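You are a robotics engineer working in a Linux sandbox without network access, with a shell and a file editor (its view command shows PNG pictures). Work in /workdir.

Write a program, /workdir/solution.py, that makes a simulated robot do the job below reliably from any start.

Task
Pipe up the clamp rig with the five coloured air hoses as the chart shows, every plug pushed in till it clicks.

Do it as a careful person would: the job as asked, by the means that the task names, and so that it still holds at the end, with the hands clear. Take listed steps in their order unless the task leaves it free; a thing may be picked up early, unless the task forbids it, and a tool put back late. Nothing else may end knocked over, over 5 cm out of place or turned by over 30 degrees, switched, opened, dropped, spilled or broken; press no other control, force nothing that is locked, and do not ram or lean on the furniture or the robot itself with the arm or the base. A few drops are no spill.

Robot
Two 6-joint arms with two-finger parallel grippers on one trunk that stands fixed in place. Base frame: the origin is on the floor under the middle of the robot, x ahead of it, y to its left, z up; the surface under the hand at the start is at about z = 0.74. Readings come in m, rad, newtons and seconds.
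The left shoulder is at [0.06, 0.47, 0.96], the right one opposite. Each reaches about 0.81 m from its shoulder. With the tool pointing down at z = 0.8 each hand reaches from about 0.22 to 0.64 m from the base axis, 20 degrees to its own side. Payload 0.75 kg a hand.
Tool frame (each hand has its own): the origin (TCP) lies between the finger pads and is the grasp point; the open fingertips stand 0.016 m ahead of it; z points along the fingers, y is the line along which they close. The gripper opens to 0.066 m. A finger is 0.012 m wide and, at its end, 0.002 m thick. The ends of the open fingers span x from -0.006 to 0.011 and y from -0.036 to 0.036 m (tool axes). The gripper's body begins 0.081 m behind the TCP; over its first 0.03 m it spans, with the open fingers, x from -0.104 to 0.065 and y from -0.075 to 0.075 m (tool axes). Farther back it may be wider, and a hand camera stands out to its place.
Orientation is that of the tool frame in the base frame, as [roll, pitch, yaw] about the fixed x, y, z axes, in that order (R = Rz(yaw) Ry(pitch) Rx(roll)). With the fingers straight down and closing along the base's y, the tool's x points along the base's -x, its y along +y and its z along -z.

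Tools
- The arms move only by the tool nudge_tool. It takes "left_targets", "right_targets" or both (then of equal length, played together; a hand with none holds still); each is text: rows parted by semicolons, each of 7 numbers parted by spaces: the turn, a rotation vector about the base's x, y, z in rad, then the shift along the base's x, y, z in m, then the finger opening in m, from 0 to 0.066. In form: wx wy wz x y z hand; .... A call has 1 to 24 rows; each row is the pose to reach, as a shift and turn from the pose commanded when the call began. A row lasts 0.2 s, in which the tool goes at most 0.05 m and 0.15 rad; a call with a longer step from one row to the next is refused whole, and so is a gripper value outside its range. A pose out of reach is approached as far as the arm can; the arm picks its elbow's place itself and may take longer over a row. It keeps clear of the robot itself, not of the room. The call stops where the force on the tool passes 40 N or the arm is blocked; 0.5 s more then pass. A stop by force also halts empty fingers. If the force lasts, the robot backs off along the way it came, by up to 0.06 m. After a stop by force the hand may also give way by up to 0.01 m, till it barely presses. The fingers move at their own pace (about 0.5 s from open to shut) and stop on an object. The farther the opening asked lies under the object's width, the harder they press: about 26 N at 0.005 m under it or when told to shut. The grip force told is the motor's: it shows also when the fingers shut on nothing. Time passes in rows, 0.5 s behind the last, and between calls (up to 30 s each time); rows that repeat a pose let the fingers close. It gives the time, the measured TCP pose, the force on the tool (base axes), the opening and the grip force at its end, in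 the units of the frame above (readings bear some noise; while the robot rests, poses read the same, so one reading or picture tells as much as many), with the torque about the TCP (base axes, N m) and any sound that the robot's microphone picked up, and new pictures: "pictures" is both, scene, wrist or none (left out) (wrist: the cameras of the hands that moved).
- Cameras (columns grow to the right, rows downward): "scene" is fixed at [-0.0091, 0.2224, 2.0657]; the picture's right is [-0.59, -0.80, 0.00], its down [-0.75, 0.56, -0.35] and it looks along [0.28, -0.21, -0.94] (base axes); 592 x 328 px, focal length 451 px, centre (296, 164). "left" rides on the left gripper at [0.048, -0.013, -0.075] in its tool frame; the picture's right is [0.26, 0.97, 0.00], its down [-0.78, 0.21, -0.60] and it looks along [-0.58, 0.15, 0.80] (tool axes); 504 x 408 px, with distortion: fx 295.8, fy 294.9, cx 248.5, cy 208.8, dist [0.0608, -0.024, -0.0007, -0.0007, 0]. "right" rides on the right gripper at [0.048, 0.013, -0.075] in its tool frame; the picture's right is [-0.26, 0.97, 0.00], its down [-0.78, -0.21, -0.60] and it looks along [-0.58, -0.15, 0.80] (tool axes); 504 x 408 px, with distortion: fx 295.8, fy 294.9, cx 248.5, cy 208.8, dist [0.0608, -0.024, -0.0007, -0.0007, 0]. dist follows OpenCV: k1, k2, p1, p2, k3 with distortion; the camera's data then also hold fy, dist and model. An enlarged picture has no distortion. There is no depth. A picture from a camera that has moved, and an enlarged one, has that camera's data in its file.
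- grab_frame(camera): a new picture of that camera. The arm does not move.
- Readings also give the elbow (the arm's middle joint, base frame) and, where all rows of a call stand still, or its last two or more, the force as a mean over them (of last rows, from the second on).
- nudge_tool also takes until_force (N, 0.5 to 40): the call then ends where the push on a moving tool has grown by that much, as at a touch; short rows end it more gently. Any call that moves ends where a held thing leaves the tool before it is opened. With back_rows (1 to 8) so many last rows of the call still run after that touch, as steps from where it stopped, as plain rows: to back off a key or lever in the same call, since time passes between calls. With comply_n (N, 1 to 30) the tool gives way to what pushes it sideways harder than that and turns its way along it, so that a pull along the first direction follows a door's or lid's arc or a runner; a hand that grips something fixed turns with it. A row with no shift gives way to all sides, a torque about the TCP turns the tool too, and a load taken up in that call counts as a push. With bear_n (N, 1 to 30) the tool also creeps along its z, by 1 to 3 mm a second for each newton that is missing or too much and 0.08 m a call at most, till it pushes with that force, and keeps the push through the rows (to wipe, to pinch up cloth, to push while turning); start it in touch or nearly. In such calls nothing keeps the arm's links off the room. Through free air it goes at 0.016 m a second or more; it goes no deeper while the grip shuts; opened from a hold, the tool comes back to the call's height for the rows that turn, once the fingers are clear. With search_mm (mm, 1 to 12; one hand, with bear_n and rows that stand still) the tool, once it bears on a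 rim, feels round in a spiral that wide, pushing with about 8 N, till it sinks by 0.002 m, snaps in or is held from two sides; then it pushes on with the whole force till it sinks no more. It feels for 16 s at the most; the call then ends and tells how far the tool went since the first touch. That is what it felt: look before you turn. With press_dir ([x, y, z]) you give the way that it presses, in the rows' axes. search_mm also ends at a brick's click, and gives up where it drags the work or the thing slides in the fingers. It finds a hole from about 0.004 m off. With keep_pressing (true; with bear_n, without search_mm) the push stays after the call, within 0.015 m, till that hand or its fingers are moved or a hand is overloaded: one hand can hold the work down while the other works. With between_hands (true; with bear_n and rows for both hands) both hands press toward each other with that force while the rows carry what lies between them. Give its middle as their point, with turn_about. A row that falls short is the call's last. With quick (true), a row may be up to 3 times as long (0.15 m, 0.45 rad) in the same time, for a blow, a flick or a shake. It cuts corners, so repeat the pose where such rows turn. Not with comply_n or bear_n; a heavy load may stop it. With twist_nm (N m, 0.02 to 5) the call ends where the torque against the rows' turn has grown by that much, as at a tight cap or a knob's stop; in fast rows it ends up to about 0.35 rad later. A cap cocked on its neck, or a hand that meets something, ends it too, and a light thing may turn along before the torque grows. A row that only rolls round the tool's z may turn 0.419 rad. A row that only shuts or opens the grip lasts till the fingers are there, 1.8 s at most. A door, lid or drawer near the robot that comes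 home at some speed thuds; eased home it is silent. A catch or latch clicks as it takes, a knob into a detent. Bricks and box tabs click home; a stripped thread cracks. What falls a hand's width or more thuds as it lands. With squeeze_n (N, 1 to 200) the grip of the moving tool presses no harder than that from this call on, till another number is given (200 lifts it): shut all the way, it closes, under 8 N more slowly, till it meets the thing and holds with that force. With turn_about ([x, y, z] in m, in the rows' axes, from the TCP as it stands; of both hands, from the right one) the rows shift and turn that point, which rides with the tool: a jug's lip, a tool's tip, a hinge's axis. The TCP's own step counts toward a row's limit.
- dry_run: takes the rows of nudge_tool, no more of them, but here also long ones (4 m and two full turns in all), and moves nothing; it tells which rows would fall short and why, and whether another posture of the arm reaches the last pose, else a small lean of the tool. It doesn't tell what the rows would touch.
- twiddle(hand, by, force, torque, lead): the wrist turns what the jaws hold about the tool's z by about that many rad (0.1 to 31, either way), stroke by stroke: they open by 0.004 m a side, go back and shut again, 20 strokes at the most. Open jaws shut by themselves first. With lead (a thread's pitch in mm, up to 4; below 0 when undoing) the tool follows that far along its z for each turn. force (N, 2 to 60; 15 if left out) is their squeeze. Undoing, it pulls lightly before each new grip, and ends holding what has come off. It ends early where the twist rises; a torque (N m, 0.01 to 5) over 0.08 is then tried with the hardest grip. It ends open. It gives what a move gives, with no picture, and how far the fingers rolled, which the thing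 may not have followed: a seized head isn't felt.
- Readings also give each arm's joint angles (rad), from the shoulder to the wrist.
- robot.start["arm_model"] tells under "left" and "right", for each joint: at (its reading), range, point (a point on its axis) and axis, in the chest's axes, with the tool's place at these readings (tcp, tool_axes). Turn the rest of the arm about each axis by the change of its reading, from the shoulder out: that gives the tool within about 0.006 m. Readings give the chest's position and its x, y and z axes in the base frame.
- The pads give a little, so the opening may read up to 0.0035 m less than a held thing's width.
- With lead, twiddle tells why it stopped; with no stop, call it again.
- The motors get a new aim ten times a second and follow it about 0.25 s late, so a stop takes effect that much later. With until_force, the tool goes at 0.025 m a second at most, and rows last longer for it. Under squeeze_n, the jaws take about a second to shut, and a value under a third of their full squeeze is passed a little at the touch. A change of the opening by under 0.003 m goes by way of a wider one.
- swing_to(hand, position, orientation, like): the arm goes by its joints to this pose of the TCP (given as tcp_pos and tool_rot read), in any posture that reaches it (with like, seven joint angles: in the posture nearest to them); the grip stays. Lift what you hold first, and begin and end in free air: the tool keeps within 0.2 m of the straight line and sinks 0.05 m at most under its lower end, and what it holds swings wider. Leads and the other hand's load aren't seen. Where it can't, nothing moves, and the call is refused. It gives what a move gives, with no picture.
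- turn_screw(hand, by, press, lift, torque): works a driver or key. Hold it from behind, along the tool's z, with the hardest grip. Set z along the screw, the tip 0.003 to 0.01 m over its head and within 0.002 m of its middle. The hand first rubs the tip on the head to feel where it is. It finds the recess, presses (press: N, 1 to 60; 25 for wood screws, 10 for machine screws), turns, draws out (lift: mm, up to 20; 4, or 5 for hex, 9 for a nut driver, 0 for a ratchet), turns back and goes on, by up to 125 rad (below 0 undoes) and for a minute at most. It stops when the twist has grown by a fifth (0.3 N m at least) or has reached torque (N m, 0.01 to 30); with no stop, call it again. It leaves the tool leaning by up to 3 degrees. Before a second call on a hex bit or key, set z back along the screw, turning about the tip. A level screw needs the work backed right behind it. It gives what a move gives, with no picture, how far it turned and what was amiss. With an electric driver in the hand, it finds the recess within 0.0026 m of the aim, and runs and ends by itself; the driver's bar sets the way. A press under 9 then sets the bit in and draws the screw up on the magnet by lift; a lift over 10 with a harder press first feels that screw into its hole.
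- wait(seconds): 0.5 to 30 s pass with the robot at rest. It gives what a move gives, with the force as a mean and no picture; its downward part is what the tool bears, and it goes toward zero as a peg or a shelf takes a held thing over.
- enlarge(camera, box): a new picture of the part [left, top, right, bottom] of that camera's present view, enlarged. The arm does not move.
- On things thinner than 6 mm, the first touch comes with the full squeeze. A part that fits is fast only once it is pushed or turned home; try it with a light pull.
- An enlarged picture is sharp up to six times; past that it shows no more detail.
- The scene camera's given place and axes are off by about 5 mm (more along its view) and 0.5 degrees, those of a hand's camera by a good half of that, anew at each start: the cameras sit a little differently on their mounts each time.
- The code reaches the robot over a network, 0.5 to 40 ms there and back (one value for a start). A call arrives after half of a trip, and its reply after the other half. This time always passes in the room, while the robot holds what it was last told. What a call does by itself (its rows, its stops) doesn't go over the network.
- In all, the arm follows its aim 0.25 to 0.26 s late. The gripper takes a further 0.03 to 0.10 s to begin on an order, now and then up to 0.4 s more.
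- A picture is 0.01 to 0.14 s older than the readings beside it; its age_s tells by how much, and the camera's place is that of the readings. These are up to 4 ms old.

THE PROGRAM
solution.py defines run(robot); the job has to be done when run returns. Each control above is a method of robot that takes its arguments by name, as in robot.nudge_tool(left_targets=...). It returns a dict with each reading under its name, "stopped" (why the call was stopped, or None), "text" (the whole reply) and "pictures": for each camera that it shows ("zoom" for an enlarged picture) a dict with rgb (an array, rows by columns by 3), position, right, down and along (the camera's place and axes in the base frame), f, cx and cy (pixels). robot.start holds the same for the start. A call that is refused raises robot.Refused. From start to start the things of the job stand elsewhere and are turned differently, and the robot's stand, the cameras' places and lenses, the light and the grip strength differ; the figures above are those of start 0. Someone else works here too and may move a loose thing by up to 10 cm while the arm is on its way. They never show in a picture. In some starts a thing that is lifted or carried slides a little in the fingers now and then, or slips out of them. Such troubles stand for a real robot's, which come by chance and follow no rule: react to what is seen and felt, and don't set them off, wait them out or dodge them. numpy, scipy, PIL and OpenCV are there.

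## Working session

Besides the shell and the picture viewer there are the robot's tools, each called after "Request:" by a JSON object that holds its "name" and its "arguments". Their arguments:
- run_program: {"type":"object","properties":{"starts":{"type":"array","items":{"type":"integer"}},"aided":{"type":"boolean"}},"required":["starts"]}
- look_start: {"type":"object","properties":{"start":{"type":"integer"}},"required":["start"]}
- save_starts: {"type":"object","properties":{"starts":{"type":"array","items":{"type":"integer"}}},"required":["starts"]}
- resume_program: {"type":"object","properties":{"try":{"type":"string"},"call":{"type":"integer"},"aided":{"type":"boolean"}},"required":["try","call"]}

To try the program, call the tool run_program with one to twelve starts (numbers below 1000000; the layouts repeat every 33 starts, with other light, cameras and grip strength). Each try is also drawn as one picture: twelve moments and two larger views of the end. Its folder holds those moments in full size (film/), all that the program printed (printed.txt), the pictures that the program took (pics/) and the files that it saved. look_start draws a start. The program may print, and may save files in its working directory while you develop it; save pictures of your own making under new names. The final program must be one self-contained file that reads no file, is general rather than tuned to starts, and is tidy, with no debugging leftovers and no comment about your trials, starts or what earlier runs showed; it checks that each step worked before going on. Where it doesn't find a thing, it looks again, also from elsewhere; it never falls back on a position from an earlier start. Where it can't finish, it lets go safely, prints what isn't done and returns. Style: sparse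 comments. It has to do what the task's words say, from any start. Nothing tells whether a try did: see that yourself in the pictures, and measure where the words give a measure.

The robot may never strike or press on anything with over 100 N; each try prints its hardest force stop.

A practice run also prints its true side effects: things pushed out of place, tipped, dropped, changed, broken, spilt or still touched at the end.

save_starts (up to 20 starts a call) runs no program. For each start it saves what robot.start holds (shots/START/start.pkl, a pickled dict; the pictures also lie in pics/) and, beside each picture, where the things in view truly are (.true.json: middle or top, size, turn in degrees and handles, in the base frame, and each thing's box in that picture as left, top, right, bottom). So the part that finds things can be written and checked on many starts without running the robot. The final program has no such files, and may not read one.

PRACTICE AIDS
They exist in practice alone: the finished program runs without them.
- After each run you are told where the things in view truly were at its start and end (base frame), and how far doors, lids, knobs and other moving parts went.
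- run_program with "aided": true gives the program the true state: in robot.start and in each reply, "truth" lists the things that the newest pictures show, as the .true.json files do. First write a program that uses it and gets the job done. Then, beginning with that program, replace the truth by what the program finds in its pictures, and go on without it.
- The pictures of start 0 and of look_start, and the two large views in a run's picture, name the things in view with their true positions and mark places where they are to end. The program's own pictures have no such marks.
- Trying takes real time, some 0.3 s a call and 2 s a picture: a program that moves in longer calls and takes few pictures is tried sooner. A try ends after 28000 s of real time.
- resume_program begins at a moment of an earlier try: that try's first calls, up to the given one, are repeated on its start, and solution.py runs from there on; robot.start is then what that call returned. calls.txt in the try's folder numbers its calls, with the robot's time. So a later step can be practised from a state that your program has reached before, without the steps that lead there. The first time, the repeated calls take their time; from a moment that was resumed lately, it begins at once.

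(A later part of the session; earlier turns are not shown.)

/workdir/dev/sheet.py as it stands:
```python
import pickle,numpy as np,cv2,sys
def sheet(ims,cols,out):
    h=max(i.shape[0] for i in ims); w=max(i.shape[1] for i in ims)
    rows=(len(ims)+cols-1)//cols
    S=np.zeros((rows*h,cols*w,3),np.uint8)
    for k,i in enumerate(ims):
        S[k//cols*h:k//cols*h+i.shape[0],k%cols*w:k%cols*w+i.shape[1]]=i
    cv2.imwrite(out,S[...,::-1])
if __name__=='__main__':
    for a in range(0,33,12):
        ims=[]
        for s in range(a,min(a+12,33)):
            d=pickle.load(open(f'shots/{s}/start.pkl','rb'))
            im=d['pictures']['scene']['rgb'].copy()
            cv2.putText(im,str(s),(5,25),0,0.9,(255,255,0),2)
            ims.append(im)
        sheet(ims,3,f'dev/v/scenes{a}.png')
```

```bash
cd /workdir; cat > dev/base.py <<'E'
import numpy as np, cv2, pickle, time, os
from scipy.spatial.transform import Rotation as Rot

def unit(v):
    v=np.asarray(v,float); return v/np.linalg.norm(v)
def rpy(a): return Rot.from_euler('xyz',a).as_matrix()
def rv(R): return Rot.from_matrix(R).as_rotvec()
def vr(v): return Rot.from_rotvec(v).as_matrix()
DOWN=np.diag([-1.,1,-1])
LOG=[]
class Bot:
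    def __init__(s,robot):
        s.r=robot; s.last=robot.start; s.w={h:s.last[h+'_width'] for h in('left','right')}
    def pose(s,h): return np.array(s.last[h+'_tcp_pos']),rpy(s.last[h+'_tool_rot'])
    def call(s,name,**k):
        t=time.time()
        r=getattr(s.r,name)(**k)
        if 'left_tcp_pos' in r: s.last=r
        LOG.append((name,k,r)); 
        s.dt=time.time()-t
        return r
    def go(s,h,p,R=None,w=None,speed=1,**k):
        p0,R0=s.pose(h)
        if R is None: R=R0
        d=np.array(p)-p0; a=rv(R@R0.T)
        n=max(1,int(np.ceil(max(np.linalg.norm(d)/0.045,np.linalg.norm(a)/0.14)/speed)))
        if w is not None: s.w[h]=w
        while n>0:
            m=min(n,24)
            rows=';'.join(' '.join('%.5f'%x for x in (*(a*(i+1)/n),*(d*(i+1)/n),min(s.w[h],.066))) for i in range(m))
            r=s.call('nudge_tool',**{h+'_targets':rows},**k)
            if r['stopped']: print('stopped',r['stopped']); break
            a=a*(n-m)/n; d=d*(n-m)/n; n-=m
        p1,R1=s.pose(h)
        print(h,'go',np.round(p,4),'err',np.round((p1-p)*1000,1),np.round(np.degrees(rv(R1@R.T)),1),'F',s.last[h+'_force'],'w',s.last[h+'_width'],'t',s.last['t'],'real %.1f'%s.dt)
        return r
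    def save(s): pickle.dump(LOG,open('log.pkl','wb'))
E
cat > dev/e1.py <<'E'
def run(robot):
    b=Bot(robot)
    print(os.getcwd())
    b.go('left',[0.35,0.35,1.0],DOWN)
    for p in ([0.36,-0.07,0.92],[0.40,-0.15,0.86],[0.40,0.02,0.86],[0.33,-0.05,0.86]):
        r=b.go('right',p,DOWN,pictures='wrist')
    print(r['text'])
    r=b.call('enlarge',camera='right',box=[126,50,378,254]); print(r['text'],b.dt,{k:(v if k!='rgb' else v.shape) for k,v in r['pictures']['zoom'].items()})
    b.go('right',[0.31,-0.315,0.80],DOWN,pictures='wrist')
    r=b.call('enlarge',camera='right',box=[126,50,378,254]); print(r['text'],b.dt)
    r=b.go('right',[0.31,-0.315,0.80],DOWN,w=0,pictures='wrist')
    r=b.call('grab_frame',camera='right'); print(r['text'],b.dt)
    print(r.get('truth'))
    b.save()
E
cat dev/base.py dev/e1.py > solution.py
```

```text
(no output)
```

Request:
{"name": "run_program", "arguments": {"starts": [0], "aided": true}}

```text
start 0: the program ran to its end; ended at 10 s after 10 calls; force stops 0; side effects: none; picture: runs/004_start0/film.png
truly, at the start (base frame, m): red air hose middle [0.536, -0.268, 0.744]; red hose plug middle [0.44, -0.326, 0.748], turned -154.0 degrees; red hose plug middle [0.425, -0.287, 0.747], turned -158.0 degrees; blue air hose middle [0.495, 0.279, 0.744]; blue hose plug middle [0.389, 0.313, 0.747], turned 151.0 degrees; blue hose plug middle [0.408, 0.35, 0.747], turned 153.0 degrees; yellow air hose middle [0.399, -0.344, 0.744]; yellow hose plug middle [0.295, -0.336, 0.747], turned -180.0 degrees; yellow hose plug middle [0.296, -0.294, 0.748], turned 178.0 degrees; green air hose middle [0.418, 0.157, 0.744]; green hose plug middle [0.305, 0.175, 0.747], turned 146.0 degrees; green hose plug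 middle [0.329, 0.209, 0.747], turned 144.0 degrees; white air hose middle [0.271, -0.177, 0.744]; white hose plug middle [0.25, -0.067, 0.747], turned 89.0 degrees; white hose plug middle [0.292, -0.067, 0.747], turned 91.0 degrees; hose chart middle [0.754, 0.003, 0.873], turned -101.0 degrees
truly, at the end (base frame, m): red air hose middle [0.536, -0.268, 0.744]; red hose plug middle [0.44, -0.326, 0.748], turned -154.0 degrees; red hose plug middle [0.425, -0.287, 0.747], turned -158.0 degrees; blue air hose middle [0.495, 0.279, 0.744]; blue hose plug middle [0.389, 0.313, 0.747], turned 151.0 degrees; blue hose plug middle [0.408, 0.35, 0.747], turned 153.0 degrees; yellow air hose middle [0.399, -0.344, 0.744]; yellow hose plug middle [0.295, -0.336, 0.747], turned -180.0 degrees; yellow hose plug middle [0.296, -0.294, 0.748], turned 178.0 degrees; green air hose middle [0.418, 0.157, 0.744]; green hose plug middle [0.305, 0.175, 0.747], turned 146.0 degrees; green hose plug middle [0.329, 0.209, 0.747], turned 144.0 degrees; white air hose middle [0.271, -0.177, 0.744]; white hose plug middle [0.25, -0.067, 0.747], turned 89.0 degrees; white hose plug middle [0.292, -0.067, 0.747], turned 91.0 degrees
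5  0.8  ] err [ 3.4  2.9 10.1] [ 1.3 -1.3  0.2] F [0.9, 0.9, 3.3] w 0.0 t 10.3 real 1.3
taken 0.846869945526123
[{'name': 'red air hose', 'centre': [0.536, -0.268, 0.744], 'corners': [[0.449, -0.277, 0.747], [0.465, -0.316, 0.747], [0.606, -0.256, 0.743], [0.599, -0.231, 0.743]], 'top_z': 0.747}, {'name': 'red hose plug', 'centre': [0.44, -0.326, 0.748], 'size': [0.015, 0.017, 0.04], 'yaw': -154.0, 'tilt': 90, 'foot_top_z': [0.74, 0.755]}, {'name': 'red hose plug', 'centre': [0.425, -0.287, 0.747], 'size': [0.015, 0.017, 0.04], 'yaw': -158.0, 'tilt': 90, 'foot_top_z': [0.74, 0.755]}, {'name': 'blue air hose', 'centre': [0.495, 0.279, 0.744], 'corners': [[0.412, 0.3, 0.747], [0.551, 0.236, 0.743], [0.564, 0.265, 0.743], [0.431, 0.337, 0.747]], 'top_z': 0.747}, {'name': 'blue hose plug', 'centre': [0.389, 0.313, 0.747], 'size': [0.015, 0.017, 0.04], 'yaw': 151.0, 'tilt': 90, 'foot_top_z': [0.74, 0.755]}, {'name': 'blue hose plug', 'centre': [0.408, 0.35, 0.747], 'size': [0.015, 0.017, 0.04], 'yaw': 153.0, 'tilt': 90, 'foot_top_z': [0.74, 0.755]}, {'name': 'yellow air hose', 'centre': [0.399, -0.344, 0.744], 'corners': [[0.321, -0.337, 0.747], [0.46, -0.388, 0.743], [0.471, -0.363, 0.743], [0.322, -0.295, 0.747]], 'top_z': 0.747}, {'name': 'yellow hose plug', 'centre': [0.295, -0.336, 0.747], 'size': [0.015, 0.017, 0.04], 'yaw': -180.0, 'tilt': 90, 'foot_top_z': [0.74, 0.755]}, {'name': 'yellow hose plug', 'centre': [0.296, -0.294, 0.748], 'size': [0.015, 0.017, 0.04], 'yaw': 178.0, 'tilt': 90, 'foot_top_z': [0.74, 0.755]}, {'name': 'green air hose', 'centre': [0.418, 0.157, 0.744], 'corners': [[0.326, 0.16, 0.747], [0.484, 0.137, 0.743], [0.497, 0.163, 0.743], [0.35, 0.194, 0.747]], 'top_z': 0.747}, {'name': 'green hose plug', 'centre': [0.305, 0.175, 0.747], 'size': [0.015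, 0.017, 0.04], 'yaw': 146.0, 'tilt': 90, 'foot_top_z': [0.74, 0.755]}, {'name': 'green hose plug', 'centre': [0.329, 0.209, 0.747], 'size': [0.015, 0.017, 0.04], 'yaw': 144.0, 'tilt': 90, 'foot_top_z': [0.74, 0.755]}, {'name': 'white air hose', 'centre': [0.271, -0.177, 0.744], 'corners': [[0.25, -0.093, 0.747], [0.259, -0.247, 0.743], [0.293, -0.247, 0.743], [0.292, -0.093, 0.747]], 'top_z': 0.747}, {'name': 'white hose plug', 'centre': [0.25, -0.067, 0.747], 'size': [0.015, 0.017, 0.04], 'yaw': 89.0, 'tilt': 90, 'foot_top_z': [0.74, 0.755]}, {'name': 'white hose plug', 'centre': [0.292, -0.067, 0.747], 'size': [0.015, 0.017, 0.04], 'yaw': 91.0, 'tilt': 90, 'foot_top_z': [0.74, 0.755]}]
```

```bash
cd /workdir; ls -R runs/004_start0 | head -60; cut -c1-400 runs/004_start0/printed.txt | head -60; cat runs/004_start0/calls.txt | cut -c1-200
```

```text
runs/004_start0:
calls.txt
film
film.png
log.pkl
pics
printed.txt
solution.py

runs/004_start0/film:
00_0s.png
01_0s.png
02_0s.png
03_6s.png
04_6s.png
05_6s.png
06_6s.png
07_6s.png
08_6s.png
09_10s.png
10_10s.png
11_10s.png

runs/004_start0/pics:
000_left.json
000_left.png
000_right.json
000_right.png
000_scene.json
000_scene.png
002_right.json
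002_right.png
003_right.json
003_right.png
004_right.json
004_right.png
006_right.json
006_right.png
007_zoom.json
007_zoom.png
008_right.json
008_right.png
009_zoom.json
009_zoom.png
010_right.json
010_right.png
011_right.json
011_right.png
/workdir/runs/004_start0
left go [0.35 0.35 1.  ] err [ 2.3 -3.7  2.7] [-0.2  0.5 -0.2] F [7.5, -3.4, 0.9] w 0.0659 t 1.8 real 0.9
right go [ 0.36 -0.07  0.92] err [-2.8 -5.3  0.3] [-0.4 -0.1  0.1] F [-6.0, -9.7, -0.9] w 0.066 t 3.5 real 1.6
right go [ 0.4  -0.15  0.86] err [-0.6  4.8 -4. ] [ 0.   0.4 -0.1] F [4.0, 5.3, 0.5] w 0.066 t 4.6 real 1.4
right go [0.4  0.02 0.86] err [ 1.4 -3.6  0.3] [-0.2 -0.   0.1] F [-8.8, -12.2, 0.1] w 0.066 t 6.1 real 1.6
right go [ 0.33 -0.05  0.86] err [  0.5   0.8 -10.9] [-0.6  0.1 -0.1] F [6.2, 10.8, -2.7] w 0.066 t 7.3 real 1.4
t: 7.3
left_tcp_pos: [0.3501, 0.3483, 1.0017]
left_tool_rot: [-3.133, -0.012, -3.141]
left_force: [5.8, -3.2, 0.6]
left_ft_torque: [0.11, 0.15, 0.02]
left_width: 0.0659
left_finger_force: 0.1
left_joint angles: [0.389, -0.12, 0.0, 1.904, 0.012, 1.368, 0.386]
left_elbow: [0.0791, 0.4571, 1.2668]
right_tcp_pos: [0.3305, -0.0492, 0.8491]
right_tool_rot: [-3.131, -0.002, 3.14]
right_force: [6.2, 10.8, -2.7]
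right_ft_torque: [0.06, 0.03, 0.02]
right_width: 0.066
right_finger_force: 0.1
right_joint angles: [1.0, 0.635, 0.0, 1.337, -0.003, 1.18, 1.002]
right_elbow: [0.1803, -0.2796, 1.1631]
right joints allow a turn about the tool's z of: [1.92, -4.014]
chest position: [-0.0001, 0.0, 0.9602]
chest axes: [[1.0, 0.0, 0.0], [0.0, 1.0, 0.0], [0.0, 0.0, 1.0]]
2.02 times; it has an f, cx and cy of its own 0.7191283702850342 {'position': array([ 0.2826, -0.0354,  0.9257]), 'right': array([ 0.2575,  0.9663, -0.0078]), 'down': array([ 0.7753, -0.2018,  0.5985]), 'along': array([ 0.5767, -0.1602, -0.8011]), 'f': 597.9, 'cx': 244.8, 'cy': 316.7, 'age_s': 0.022, 'rgb': (408, 504, 3)}
right go [ 0.31  -0.315  0.8  ] err [-2.5  2.3 11.4] [ 0.6  0.1 -0. ] F [7.0, 5.1, -3.1] w 0.066 t 9.5 real 1.9
2.02 times; it has an f, cx and cy of its own 0.7355637550354004
right go [ 0.31  -0.315  0.8  ] err [ 3.4  2.9 10.1] [ 1.3 -1.3  0.2] F [0.9, 0.9, 3.3] w 0.0 t 10.3 real 1.3
taken 0.846869945526123
[{'name': 'red air hose', 'centre': [0.536, -0.268, 0.744], 'corners': [[0.449, -0.277, 0.747], [0.465, -0.316, 0.747], [0.606, -0.256, 0.743], [0.599, -0.231, 0.743]], 'top_z': 0.747}, {'name': 'red hose plug', 'centre': [0.44, -0.326, 0.748], 'size': [0.015, 0.017, 0.04], 'yaw': -154.0, 'tilt': 90, 'foot_top_z': [0.74, 0.755]}, {'name': 'red hose plug', 'centre': [0.425, -0.287, 0.747], 'size': 
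1 1.8 s nudge_tool
2 3.5 s nudge_tool
3 4.6 s nudge_tool
4 6.1 s nudge_tool
5 7.3 s nudge_tool
6 7.3 s enlarge
7 9.5 s nudge_tool
8 9.5 s enlarge
9 10.3 s nudge_tool
10 10.3 s grab_frame
```

View /workdir/runs/004_start0/film.png

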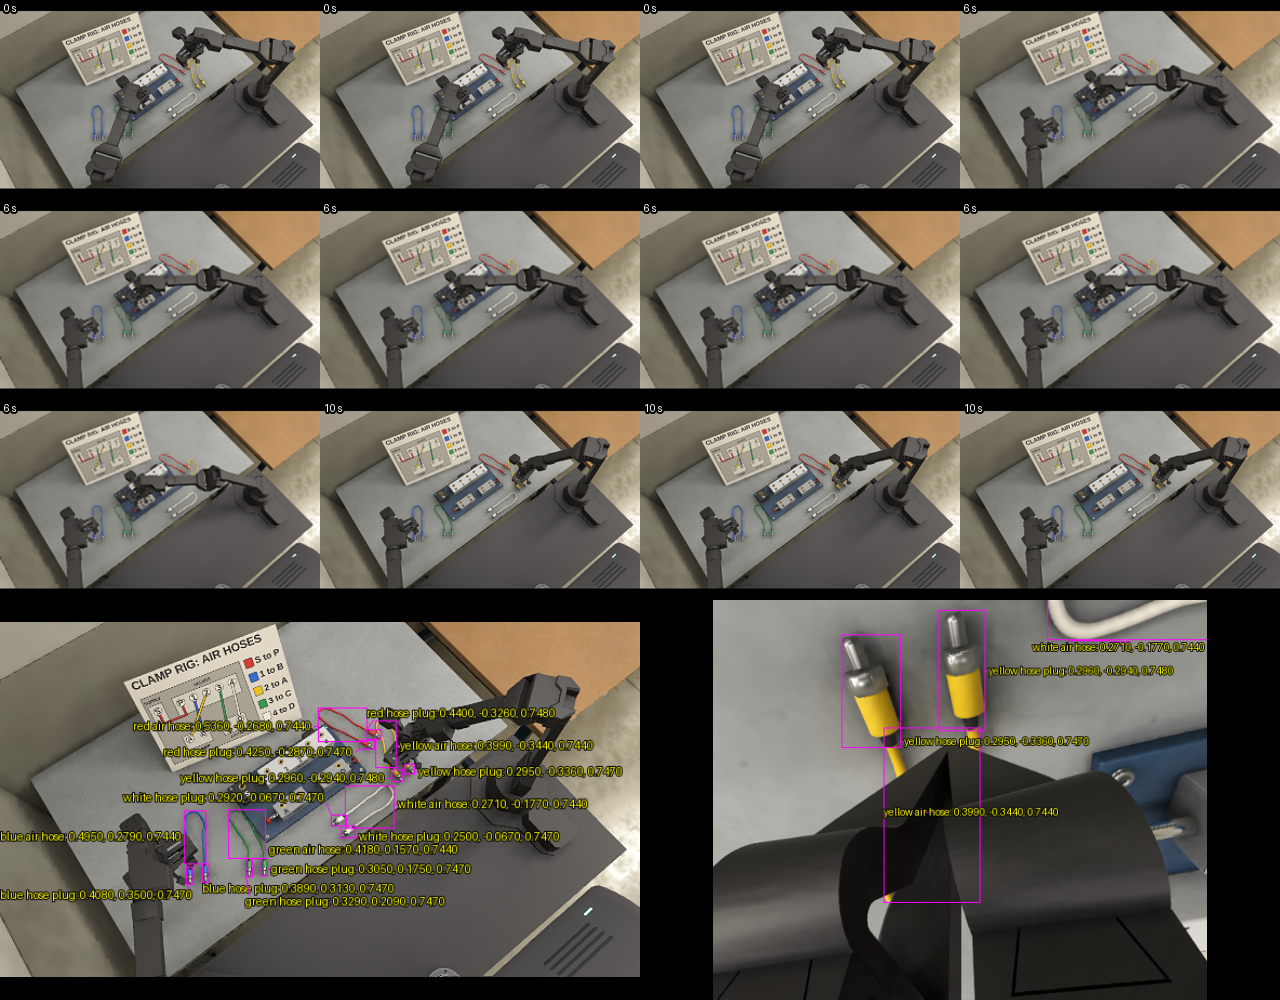

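```bash
cd /workdir; cat > dev/sh.py <<'E'
import sys,cv2,numpy as np,glob
sys.path.insert(0,'/workdir/dev')
from sheet import sheet
# usage: sh.py run cols scale name1 name2 ...
run=sys.argv[1]; cols=int(sys.argv[2]); sc=float(sys.argv[3])
d=sorted(glob.glob(f'/workdir/runs/{run}*'))[-1]
ims=[]
for n in sys.argv[4:]:
    for f in sorted(glob.glob(f'{d}/pics/{n}*.png')+glob.glob(f'{d}/{n}*.png')+glob.glob(f'{d}/{n}*.jpg')):
        im=cv2.imread(f)[...,::-1].copy()
        im=cv2.resize(im,None,fx=sc,fy=sc,interpolation=cv2.INTER_AREA if sc<1 else cv2.INTER_CUBIC)
        cv2.putText(im,f.split('/')[-1][:-4],(5,18),0,0.55,(255,0,255),2)
        ims.append(im)
sheet(ims,cols,'/workdir/dev/v/s.png'); print(len(ims))
E
python3 dev/sh.py 004 3 1 002 003 004 006 007 008 009 010
```

```text
8
```

View /workdir/dev/v/s.png

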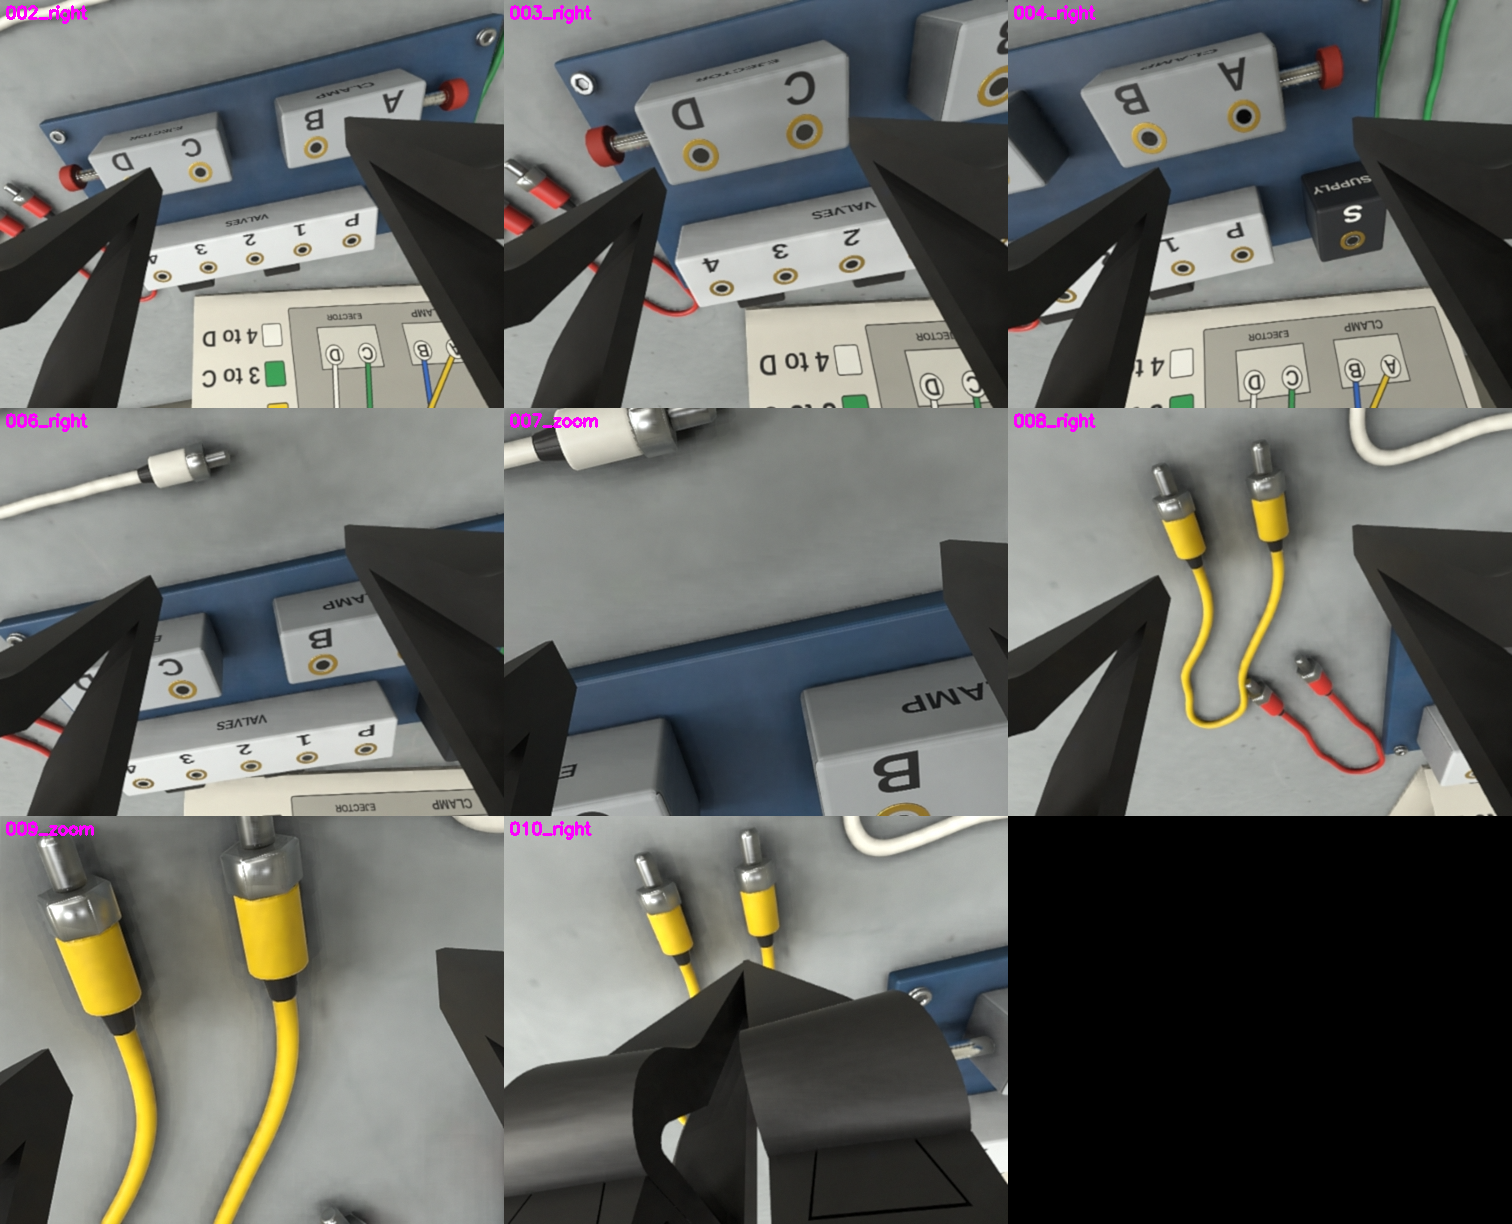

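```bash
cd /workdir; cat >> dev/base.py <<'E'
def frame(z,xhint):
    z=unit(z); x=unit(np.array(xhint,float)-z*np.dot(xhint,z)); return np.column_stack([x,np.cross(z,x),z])
def lookat(b,h,cam,target,up):
    pic=b.r.start['pictures'][h]; p0=np.array(b.r.start[h+'_tcp_pos']); R0=rpy(b.r.start[h+'_tool_rot'])
    C=R0.T@np.column_stack([pic['right'],pic['down'],pic['along']]); c=R0.T@(pic['position']-p0)
    z=unit(np.array(target)-cam); y=-unit(np.array(up)-z*np.dot(up,z)); W=np.column_stack([np.cross(y,z),y,z])
    R=Rot.from_matrix(W@C.T).as_matrix(); return np.array(cam)-R@c,R
def proj(pic,P):
    d=np.array(P)-pic['position']; return np.array([pic['cx']+pic['f']*d@pic['right']/(d@pic['along']),pic['cy']+pic['f']*d@pic['down']/(d@pic['along'])])
def zoom(b,cam,P,k):
    pic=b.call('grab_frame',camera=cam)['pictures'][cam] if cam!='scene' else b.r.start['pictures']['scene']
    H,W=pic['rgb'].shape[:2]; u,v=proj(pic,P); w,h=W/k/2,H/k/2
    u=np.clip(u,w,W-w); v=np.clip(v,h,H-h)
    return b.call('enlarge',camera=cam,box=[int(u-w),int(v-h),int(u+w),int(v+h)])
E
cat > dev/e2.py <<'E'
def run(robot):
    b=Bot(robot)
    T=np.array([0.40,0.0,1.0])
    b.go('left',[0.35,0.35,1.1],DOWN)
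    b.go('right',[0.40,-0.1,1.0],DOWN,w=0.015)
    for yaw in (0,90,180,-90):
        b.go('right',[0.40,-0.1,0.95],vr([0,0,np.radians(yaw)*(1 if yaw!=180 else .5)])@DOWN)
        if yaw==180: b.go('right',[0.40,-0.1,0.95],vr([0,0,np.radians(179)])@DOWN)
        zoom(b,'scene',[0.40,-0.1,1.04],2.8)
        if yaw==180: b.go('right',[0.40,-0.1,0.95],vr([0,0,np.radians(90)])@DOWN);b.go('right',[0.40,-0.1,0.95],DOWN)
    b.go('right',[0.40,-0.1,0.95],DOWN)
    pl=[t for t in robot.start['truth'] if t['name']=='yellow hose plug']
    t=pl[0]; c=np.array(t['centre']); a=np.radians(t['yaw']); d=np.array([np.cos(a),np.sin(a),0])
    R=frame([0,0,-1],d)
    b.go('right',c+[0,0,.1],R,w=0.04)
    b.go('right',c+[0,0,.045],R,w=0.04)
    zoom(b,'right',c,3)
    zoom(b,'scene',c,6)
    b.save()
E
cat dev/base.py dev/e2.py > solution.py
```

```text
(no output)
```

Request:
{"name": "run_program", "arguments": {"starts": [15,25], "aided": true}}

```text
start 15: the program ran to its end; ended at 26 s after 19 calls; force stops 0; side effects: none; picture: runs/005_start15/film.png
truly, at the start (base frame, m): red air hose middle [0.378, -0.298, 0.744]; red hose plug middle [0.276, -0.342, 0.747], turned -167.0 degrees; red hose plug middle [0.267, -0.301, 0.747], turned -167.0 degrees; blue air hose middle [0.512, 0.275, 0.744]; blue hose plug middle [0.4, 0.264, 0.747], turned 174.0 degrees; blue hose plug middle [0.404, 0.306, 0.747], turned 176.0 degrees; yellow air hose middle [0.428, -0.464, 0.744]; yellow hose plug middle [0.323, -0.422, 0.747], turned 147.0 degrees; yellow hose plug middle [0.346, -0.387, 0.747], turned 148.0 degrees; green air hose middle [0.385, 0.165, 0.744]; green hose plug middle [0.274, 0.192, 0.747], turned 145.0 degrees; green hose plug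 middle [0.299, 0.226, 0.747], turned 144.0 degrees; white air hose middle [0.317, -0.069, 0.744]; white hose plug middle [0.284, 0.038, 0.747], turned 95.0 degrees; white hose plug middle [0.325, 0.042, 0.747], turned 97.0 degrees
truly, at the end (base frame, m): red air hose middle [0.378, -0.298, 0.744]; red hose plug middle [0.276, -0.342, 0.747], turned -167.0 degrees; red hose plug middle [0.267, -0.301, 0.747], turned -167.0 degrees; blue air hose middle [0.512, 0.275, 0.744]; blue hose plug middle [0.4, 0.264, 0.747], turned 174.0 degrees; blue hose plug middle [0.404, 0.306, 0.747], turned 176.0 degrees; yellow air hose middle [0.428, -0.464, 0.744]; yellow hose plug middle [0.323, -0.422, 0.747], turned 147.0 degrees; yellow hose plug middle [0.346, -0.387, 0.747], turned 148.0 degrees; green air hose middle [0.385, 0.165, 0.744]; green hose plug middle [0.274, 0.192, 0.747], turned 145.0 degrees; green hose plug middle [0.299, 0.226, 0.747], turned 144.0 degrees; white air hose middle [0.317, -0.069, 0.744]; white hose plug middle [0.284, 0.038, 0.747], turned 95.0 degrees; white hose plug middle [0.325, 0.042, 0.747], turned 97.0 degrees
left go [0.35 0.35 1.1 ] err [ 4.  -3.7  1.4] [-0.7  0.2  0.1] F [7.6, -3.3, 3.5] w 0.0662 t 2.0 real 1.0
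right go [ 0.4 -0.1  1. ] err [-1.3 -4.4 -1.8] [ 0.1 -0.1  0. ] F [-9.4, -10.4, -5.4] w 0.015 t 3.3 real 0.7
right go [ 0.4  -0.1   0.95] err [2.1 1.8 6.6] [ 0.5 -0.5 -0. ] F [2.1, 1.7, 4.4] w 0.015 t 4.2 real 0.6
right go [ 0.4  -0.1   0.95] err [-1.5  1.6 -4.8] [-0.1  0.5 -0.5] F [3.5, 4.0, 4.5] w 0.015 t 7.2 real 1.4
right go [ 0.4  -0.1   0.95] err [-2.6 -0.5 -4.2] [-0.7  0.8  0.2] F [-8.2, -8.4, -3.5] w 0.015 t 7.9 real 0.4
right go [ 0.4  -0.1   0.95] err [1.1 0.  3.8] [ 0.5  1.6 -0.1] F [-6.0, -6.6, -0.7] w 0.015 t 10.8 real 1.3
right go [ 0.4  -0.1   0.95] err [ 2.1 -0.3  2.9] [-1.  -0.3  0.5] F [-4.1, -4.7, 0.8] w 0.015 t 13.8 real 1.3
right go [ 0.4  -0.1   0.95] err [-0.1  1.7 -2.1] [-1.   0.2  0.5] F [1.8, 2.7, 2.5] w 0.015 t 16.7 real 1.4
right go [ 0.4  -0.1   0.95] err [-1.1  0.  -4.5] [-1.4  0.4  0. ] F [5.1, 6.0, 3.8] w 0.015 t 19.6 real 1.3
right go [ 0.4  -0.1   0.95] err [-0.8 -1.3 -2.3] [-0.4  2.  -1. ] F [-3.8, -4.9, -1.3] w 0.015 t 22.6 real 1.1
right go [ 0.323 -0.422  0.847] err [0.6 2.3 6.9] [0.1 0.3 0.6] F [7.8, 1.5, -2.8] w 0.0403 t 24.7 real 1.0
right go [ 0.323 -0.422  0.792] err [1.2 0.6 7.4] [ 0.5 -1.9  0.3] F [2.2, 0.4, 4.0] w 0.0403 t 25.6 real 0.6

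start 25: the program ran to its end; ended at 26 s after 19 calls; force stops 0; side effects: none; picture: runs/005_start25/film.png
truly, at the start (base frame, m): red air hose middle [0.445, -0.348, 0.744]; red hose plug middle [0.334, -0.333, 0.747], turned 161.0 degrees; red hose plug middle [0.348, -0.293, 0.747], turned 162.0 degrees; blue air hose middle [0.411, 0.293, 0.75]; blue hose plug middle [0.3, 0.293, 0.748], turned 42.0 degrees; blue hose plug middle [0.307, 0.33, 0.748], turned 100.0 degrees; yellow air hose middle [0.341, -0.388, 0.744]; yellow hose plug middle [0.229, -0.399, 0.747], turned 175.0 degrees; yellow hose plug middle [0.233, -0.357, 0.747], turned 175.0 degrees; green air hose middle [0.37, 0.277, 0.745]; green hose plug middle [0.284, 0.203, 0.748], turned 127.0 degrees; green hose plug middle [0.264, 0.246, 0.748], turned 129.0 degrees; white air hose middle [0.241, -0.129, 0.744]; white hose plug middle [0.226, -0.018, 0.747], turned 86.0 degrees; white hose plug middle [0.268, -0.02, 0.747], turned 87.0 degrees; hose chart middle [0.661, -0.07, 0.873], turned -89.0 degrees
truly, at the end (base frame, m): red air hose middle [0.445, -0.348, 0.744]; red hose plug middle [0.334, -0.333, 0.747], turned 161.0 degrees; red hose plug middle [0.348, -0.293, 0.747], turned 162.0 degrees; blue air hose middle [0.411, 0.293, 0.75]; blue hose plug middle [0.3, 0.293, 0.748], turned 42.0 degrees; blue hose plug middle [0.307, 0.33, 0.748], turned 100.0 degrees; yellow air hose middle [0.341, -0.388, 0.744]; yellow hose plug middle [0.229, -0.399, 0.747], turned 175.0 degrees; yellow hose plug middle [0.233, -0.357, 0.747], turned 175.0 degrees; green air hose middle [0.37, 0.277, 0.745]; green hose plug middle [0.284, 0.203, 0.748], turned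 127.0 degrees; green hose plug middle [0.264, 0.246, 0.748], turned 129.0 degrees; white air hose middle [0.241, -0.129, 0.744]; white hose plug middle [0.268, -0.02, 0.747], turned 87.0 degrees
left go [0.35 0.35 1.1 ] err [ 3.4 -3.4  0.6] [-0.2  0.4 -0.1] F [8.1, -3.1, 3.8] w 0.0659 t 2.0 real 1.0
right go [ 0.4 -0.1  1. ] err [-0.2 -1.7  3.6] [-0.  -0.4  0. ] F [-3.4, -4.7, 0.1] w 0.0147 t 3.4 real 0.7
right go [ 0.4  -0.1   0.95] err [1.5 0.5 3.7] [ 0.2 -0.5  0. ] F [0.7, 1.0, 2.9] w 0.0147 t 4.3 real 0.5
right go [ 0.4  -0.1   0.95] err [-1.1 -0.3 -3.9] [-0.4  0.9 -0.6] F [-3.2, -4.3, -0.1] w 0.0147 t 7.2 real 1.3
right go [ 0.4  -0.1   0.95] err [-0.3 -0.9 -4.1] [-0.6  0.7  0.1] F [-6.1, -6.7, -1.3] w 0.0147 t 8.0 real 0.4
right go [ 0.4  -0.1   0.95] err [-1.5  1.9  3.1] [0.4 1.8 0.2] F [-8.9, -8.7, -2.9] w 0.0147 t 10.9 real 1.2
right go [ 0.4  -0.1   0.95] err [ 2.4 -0.6  0.3] [-1.  -0.2  0.5] F [-3.7, -3.4, -0.5] w 0.0147 t 13.8 real 1.2
right go [ 0.4  -0.1   0.95] err [-0.4 -0.4 -0.3] [-1.1  0.5  0.2] F [0.0, 1.3, 2.8] w 0.0147 t 16.7 real 1.3
right go [ 0.4  -0.1   0.95] err [-0.6 -0.5 -1.3] [-1.6  0.1 -0.1] F [-4.4, -5.7, -0.6] w 0.0147 t 19.6 real 1.2
right go [ 0.4  -0.1   0.95] err [-1.6  1.4 -1. ] [-0.2  1.5 -0.8] F [-4.0, -4.1, -0.6] w 0.0147 t 22.5 real 1.3
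right go [ 0.229 -0.399  0.847] err [1.5 3.  6.7] [0.4 0.4 0.6] F [5.0, 3.1, -1.9] w 0.0395 t 24.6 real 0.9
right go [ 0.229 -0.399  0.792] err [ 1.3 -1.5  4.9] [ 0.5 -1.4 -0.2] F [2.2, -0.6, 3.4] w 0.0395 t 25.5 real 0.6
```

```bash
cd /workdir; ls -la --time-style=full-iso runs/005_start15/printed.txt runs/005_start25/printed.txt runs/005_start15/solution.py runs/005_start25/solution.py; ls runs/005_start15/pics | grep png | tr '\n' ' '; python3 dev/sh.py 005_start15 3 1 '*zoom' '*right' 
```

```text
-rw-r--r-- 1 agent agent 1307 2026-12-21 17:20:33.775853972 +0000 runs/005_start15/printed.txt
-rw-r--r-- 1 agent agent 3551 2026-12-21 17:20:16.127793293 +0000 runs/005_start15/solution.py
-rw-r--r-- 1 agent agent 1325 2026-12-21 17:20:33.855853975 +0000 runs/005_start25/printed.txt
-rw-r--r-- 1 agent agent 3551 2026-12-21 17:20:16.741227296 +0000 runs/005_start25/solution.py
000_left.png 000_right.png 000_scene.png 004_zoom.png 007_zoom.png 010_zoom.png 016_zoom.png 021_right.png 022_zoom.png 023_zoom.png 8
```

View /workdir/dev/v/s.png

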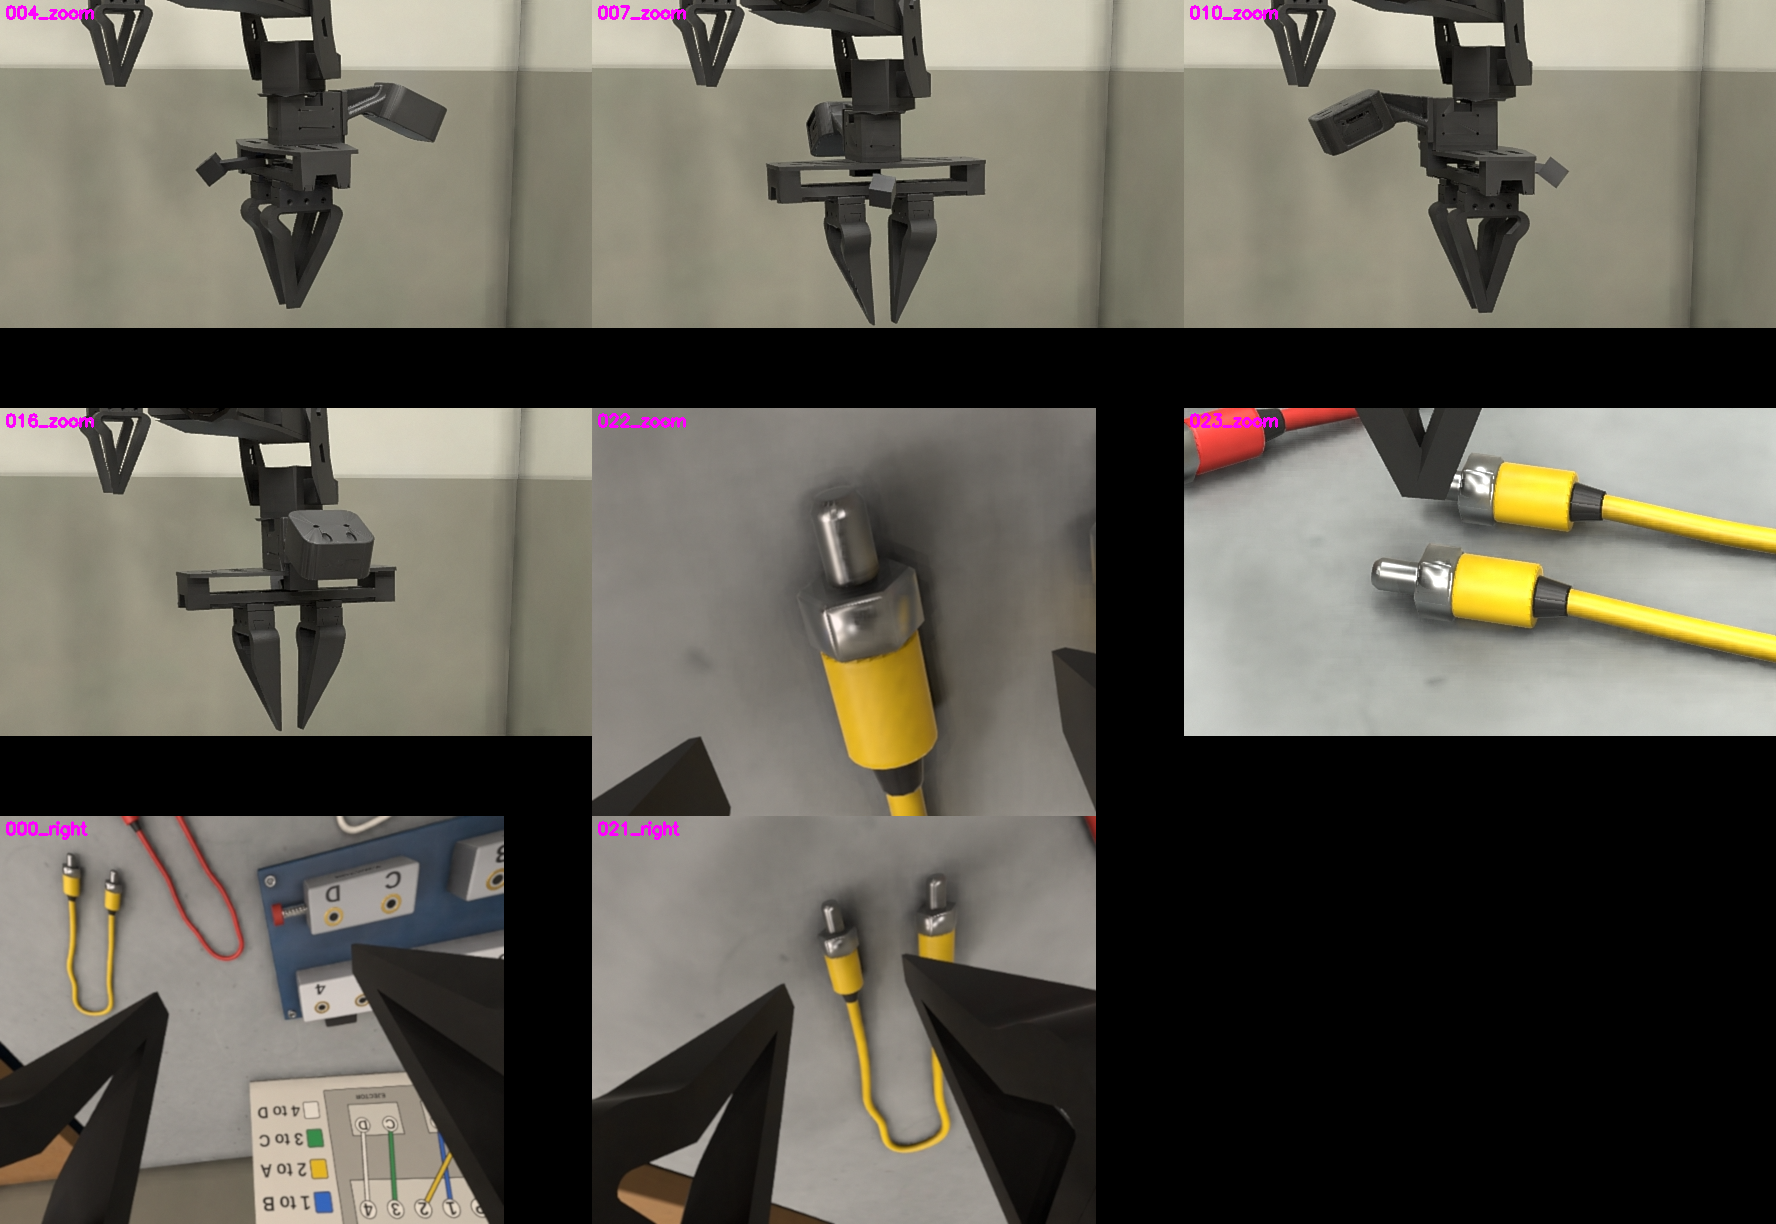

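```bash
cd /workdir; cat > dev/base.py <<'E'
import numpy as np, cv2, pickle, time, os
from scipy.spatial.transform import Rotation as Rot
np.set_printoptions(precision=4,suppress=True,linewidth=200)
def unit(v):
    v=np.asarray(v,float); return v/np.linalg.norm(v)
def rpy(a): return Rot.from_euler('xyz',a).as_matrix()
def rv(R): return Rot.from_matrix(R).as_rotvec()
def vr(v): return Rot.from_rotvec(v).as_matrix()
DOWN=np.diag([-1.,1,-1]); UP=np.array([0,0,1.])
LOG=[]
def log(*a):
    with open('log.txt','a') as f: print(*a,file=f)
def frame(z,xhint):
    z=unit(z); x=unit(np.array(xhint,float)-z*np.dot(xhint,z)); return np.column_stack([x,np.cross(z,x),z])
class Bot:
    def __init__(s,robot):
        s.r=robot; s.last=robot.start; s.w={h:s.last[h+'_width'] for h in('left','right')}
        s.cmd={h:s.pose(h) for h in s.w}; LOG.append(('start',{},robot.start,dict(s.cmd)))
    def pose(s,h): return np.array(s.last[h+'_tcp_pos']),rpy(s.last[h+'_tool_rot'])
    def call(s,name,**k):
        t=time.time()
        r=getattr(s.r,name)(**k)
        if 'left_tcp_pos' in r: s.last=r
        LOG.append((name,k,r,dict(s.cmd))); 
        s.dt=time.time()-t
        return r
    def rep(s,h,tag=''):
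        p1,R1=s.pose(h); p,R=s.cmd[h]
        log(len(LOG)-1,h,tag,np.round(p,4),'err',np.round((p1-p)*1000,1),np.round(np.degrees(rv(R1@R.T)),1),'F',s.last[h+'_force'],'w',s.last[h+'_width'],s.last[h+'_finger_force'],'t',s.last['t'],'q',np.round(s.last[h+'_joint angles'],2),s.last['stopped'] or '',s.last.get('sound',''))
    def go(s,h,p=None,R=None,w=None,speed=1,hold=0,**k):
        p0,R0=s.cmd[h]
        if R is None: R=R0
        if p is None: p=p0
        d=np.array(p)-p0; a=rv(R@R0.T)
        n=max(1,int(np.ceil(max(np.linalg.norm(d)/0.045,np.linalg.norm(a)/0.14)/speed)))
        if w is not None: s.w[h]=w
        s.cmd[h]=(np.array(p),R)
        while n>0:
            m=min(n,24-hold)
            rows=';'.join(' '.join('%.5f'%x for x in (*(a*min(i+1,m)/n),*(d*min(i+1,m)/n),min(s.w[h],.066))) for i in range(m+hold))
            r=s.call('nudge_tool',**{h+'_targets':rows},**k)
            if r['stopped']: s.rep(h,'stop'); s.cmd[h]=s.pose(h); return r
            a=a*(n-m)/n; d=d*(n-m)/n; n-=m
        s.rep(h,'go')
        return r
    def save(s): pickle.dump(LOG,open('log.pkl','wb'))
def lookat(b,h,cam,target,up):
    pic=b.r.start['pictures'][h]; p0=np.array(b.r.start[h+'_tcp_pos']); R0=rpy(b.r.start[h+'_tool_rot'])
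    C=R0.T@np.column_stack([pic['right'],pic['down'],pic['along']]); c=R0.T@(pic['position']-p0)
    z=unit(np.array(target)-cam); y=-unit(np.array(up)-z*np.dot(up,z)); W=np.column_stack([np.cross(y,z),y,z])
    R=Rot.from_matrix(W@C.T).as_matrix(); return np.array(cam)-R@c,R
def proj(pic,P):
    d=np.array(P)-pic['position']; return np.array([pic['cx']+pic['f']*d@pic['right']/(d@pic['along']),pic['cy']+pic['f']*d@pic['down']/(d@pic['along'])])
def zoom(b,cam,P,k):
    pic=b.call('grab_frame',camera=cam)['pictures'][cam] if cam!='scene' else b.r.start['pictures']['scene']
    H,W=pic['rgb'].shape[:2]; u,v=proj(pic,P); w,h=W/k/2,H/k/2
    u=np.clip(u,w,W-w); v=np.clip(v,h,H-h)
    return b.call('enlarge',camera=cam,box=[int(u-w),int(v-h),int(u+w),int(v+h)])
def tr(r,col):
    for t in r['truth']:
        if t['name']==col+' hose plug': log('   ',t['centre'],t['yaw'],t['tilt'])
E
cat > dev/e3.py <<'E'
def run(robot):
    b=Bot(robot); h='right'
    b.go('left',[0.35,0.35,1.1],DOWN)
    pl=[t for t in robot.start['truth'] if t['name']=='yellow hose plug']
    t=pl[0]; c=np.array(t['centre']); a=np.radians(t['yaw']); d=np.array([np.cos(a),np.sin(a),0])
    al=np.radians(50)
    z=d*np.cos(al)-UP*np.sin(al); R=frame(z,d)
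    g=c-d*0.011-z*0.008
    b.go(h,g-z*.1+UP*.02,R,w=0.035)
    b.go(h,g-z*.03,R,pictures='both')
    e=b.pose(h)[0]-b.cmd[h][0]
    b.go(h,g-e*[1,1,0],R,speed=.3,pictures='both')
    r=b.go(h,w=0,hold=3,pictures='both'); tr(r,'yellow'); log(r['text'])
    zoom(b,'scene',c,5)
    for k in (0.04,0.12,0.22,0.34):
        r=b.go(h,g+UP*k,speed=.5,pictures='both'); tr(r,'yellow')
    for k in (.5,1):
        R2=vr(np.cross(d,-UP)*np.pi/2*k)@R
        r=b.go(h,[0.42,-0.3,g[2]+.3],R2,speed=.7,pictures='both'); tr(r,'yellow')
    for k in range(6):
        b.call('wait',seconds=.5)
        r=b.call('grab_frame',camera='scene'); tr(r,'yellow')
    for k in (.2,.1):
        r=b.go(h,[0.42,-0.3,g[2]+k],R2,speed=.7,pictures='both'); tr(r,'yellow')
    b.save()
E
cat dev/base.py dev/e3.py > solution.py
```

```text
(no output)
```

Request:
{"name": "run_program", "arguments": {"starts": [15], "aided": true}}

```text
start 15: the program ran to its end; ended at 27 s after 26 calls; force stops 0; side effects: ar yellow hose a is still touched; picture: runs/006_start15/film.png
truly, at the start (base frame, m): red air hose middle [0.378, -0.298, 0.744]; red hose plug middle [0.276, -0.342, 0.747], turned -167.0 degrees; red hose plug middle [0.267, -0.301, 0.747], turned -167.0 degrees; blue air hose middle [0.512, 0.275, 0.744]; blue hose plug middle [0.4, 0.264, 0.747], turned 174.0 degrees; blue hose plug middle [0.404, 0.306, 0.747], turned 176.0 degrees; yellow air hose middle [0.428, -0.464, 0.744]; yellow hose plug middle [0.323, -0.422, 0.747], turned 147.0 degrees; yellow hose plug middle [0.346, -0.387, 0.747], turned 148.0 degrees; green air hose middle [0.385, 0.165, 0.744]; green hose plug middle [0.274, 0.192, 0.747], turned 145.0 degrees; green hose plug middle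 [0.299, 0.226, 0.747], turned 144.0 degrees; white air hose middle [0.317, -0.069, 0.744]; white hose plug middle [0.284, 0.038, 0.747], turned 95.0 degrees; white hose plug middle [0.325, 0.042, 0.747], turned 97.0 degrees
truly, at the end (base frame, m): red air hose middle [0.378, -0.298, 0.744]; red hose plug middle [0.276, -0.342, 0.747], turned -167.0 degrees; red hose plug middle [0.267, -0.301, 0.747], turned -167.0 degrees; blue air hose middle [0.512, 0.275, 0.744]; blue hose plug middle [0.4, 0.264, 0.747], turned 174.0 degrees; blue hose plug middle [0.404, 0.306, 0.747], turned 176.0 degrees; yellow air hose middle [0.487, -0.256, 0.899]; yellow hose plug middle [0.427, -0.301, 0.847], turned -31.0 degrees; yellow hose plug middle [0.48, -0.256, 0.76], turned -40.0 degrees; green air hose middle [0.385, 0.165, 0.744]; green hose plug middle [0.274, 0.192, 0.747], turned 145.0 degrees; green hose plug middle [0.299, 0.226, 0.747], turned 144.0 degrees; white air hose middle [0.317, -0.069, 0.744]; white hose plug middle [0.284, 0.038, 0.747], turned 95.0 degrees; white hose plug middle [0.325, 0.042, 0.747], turned 97.0 degrees; hose chart middle [0.804, -0.112, 0.873], turned -96.0 degrees
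```

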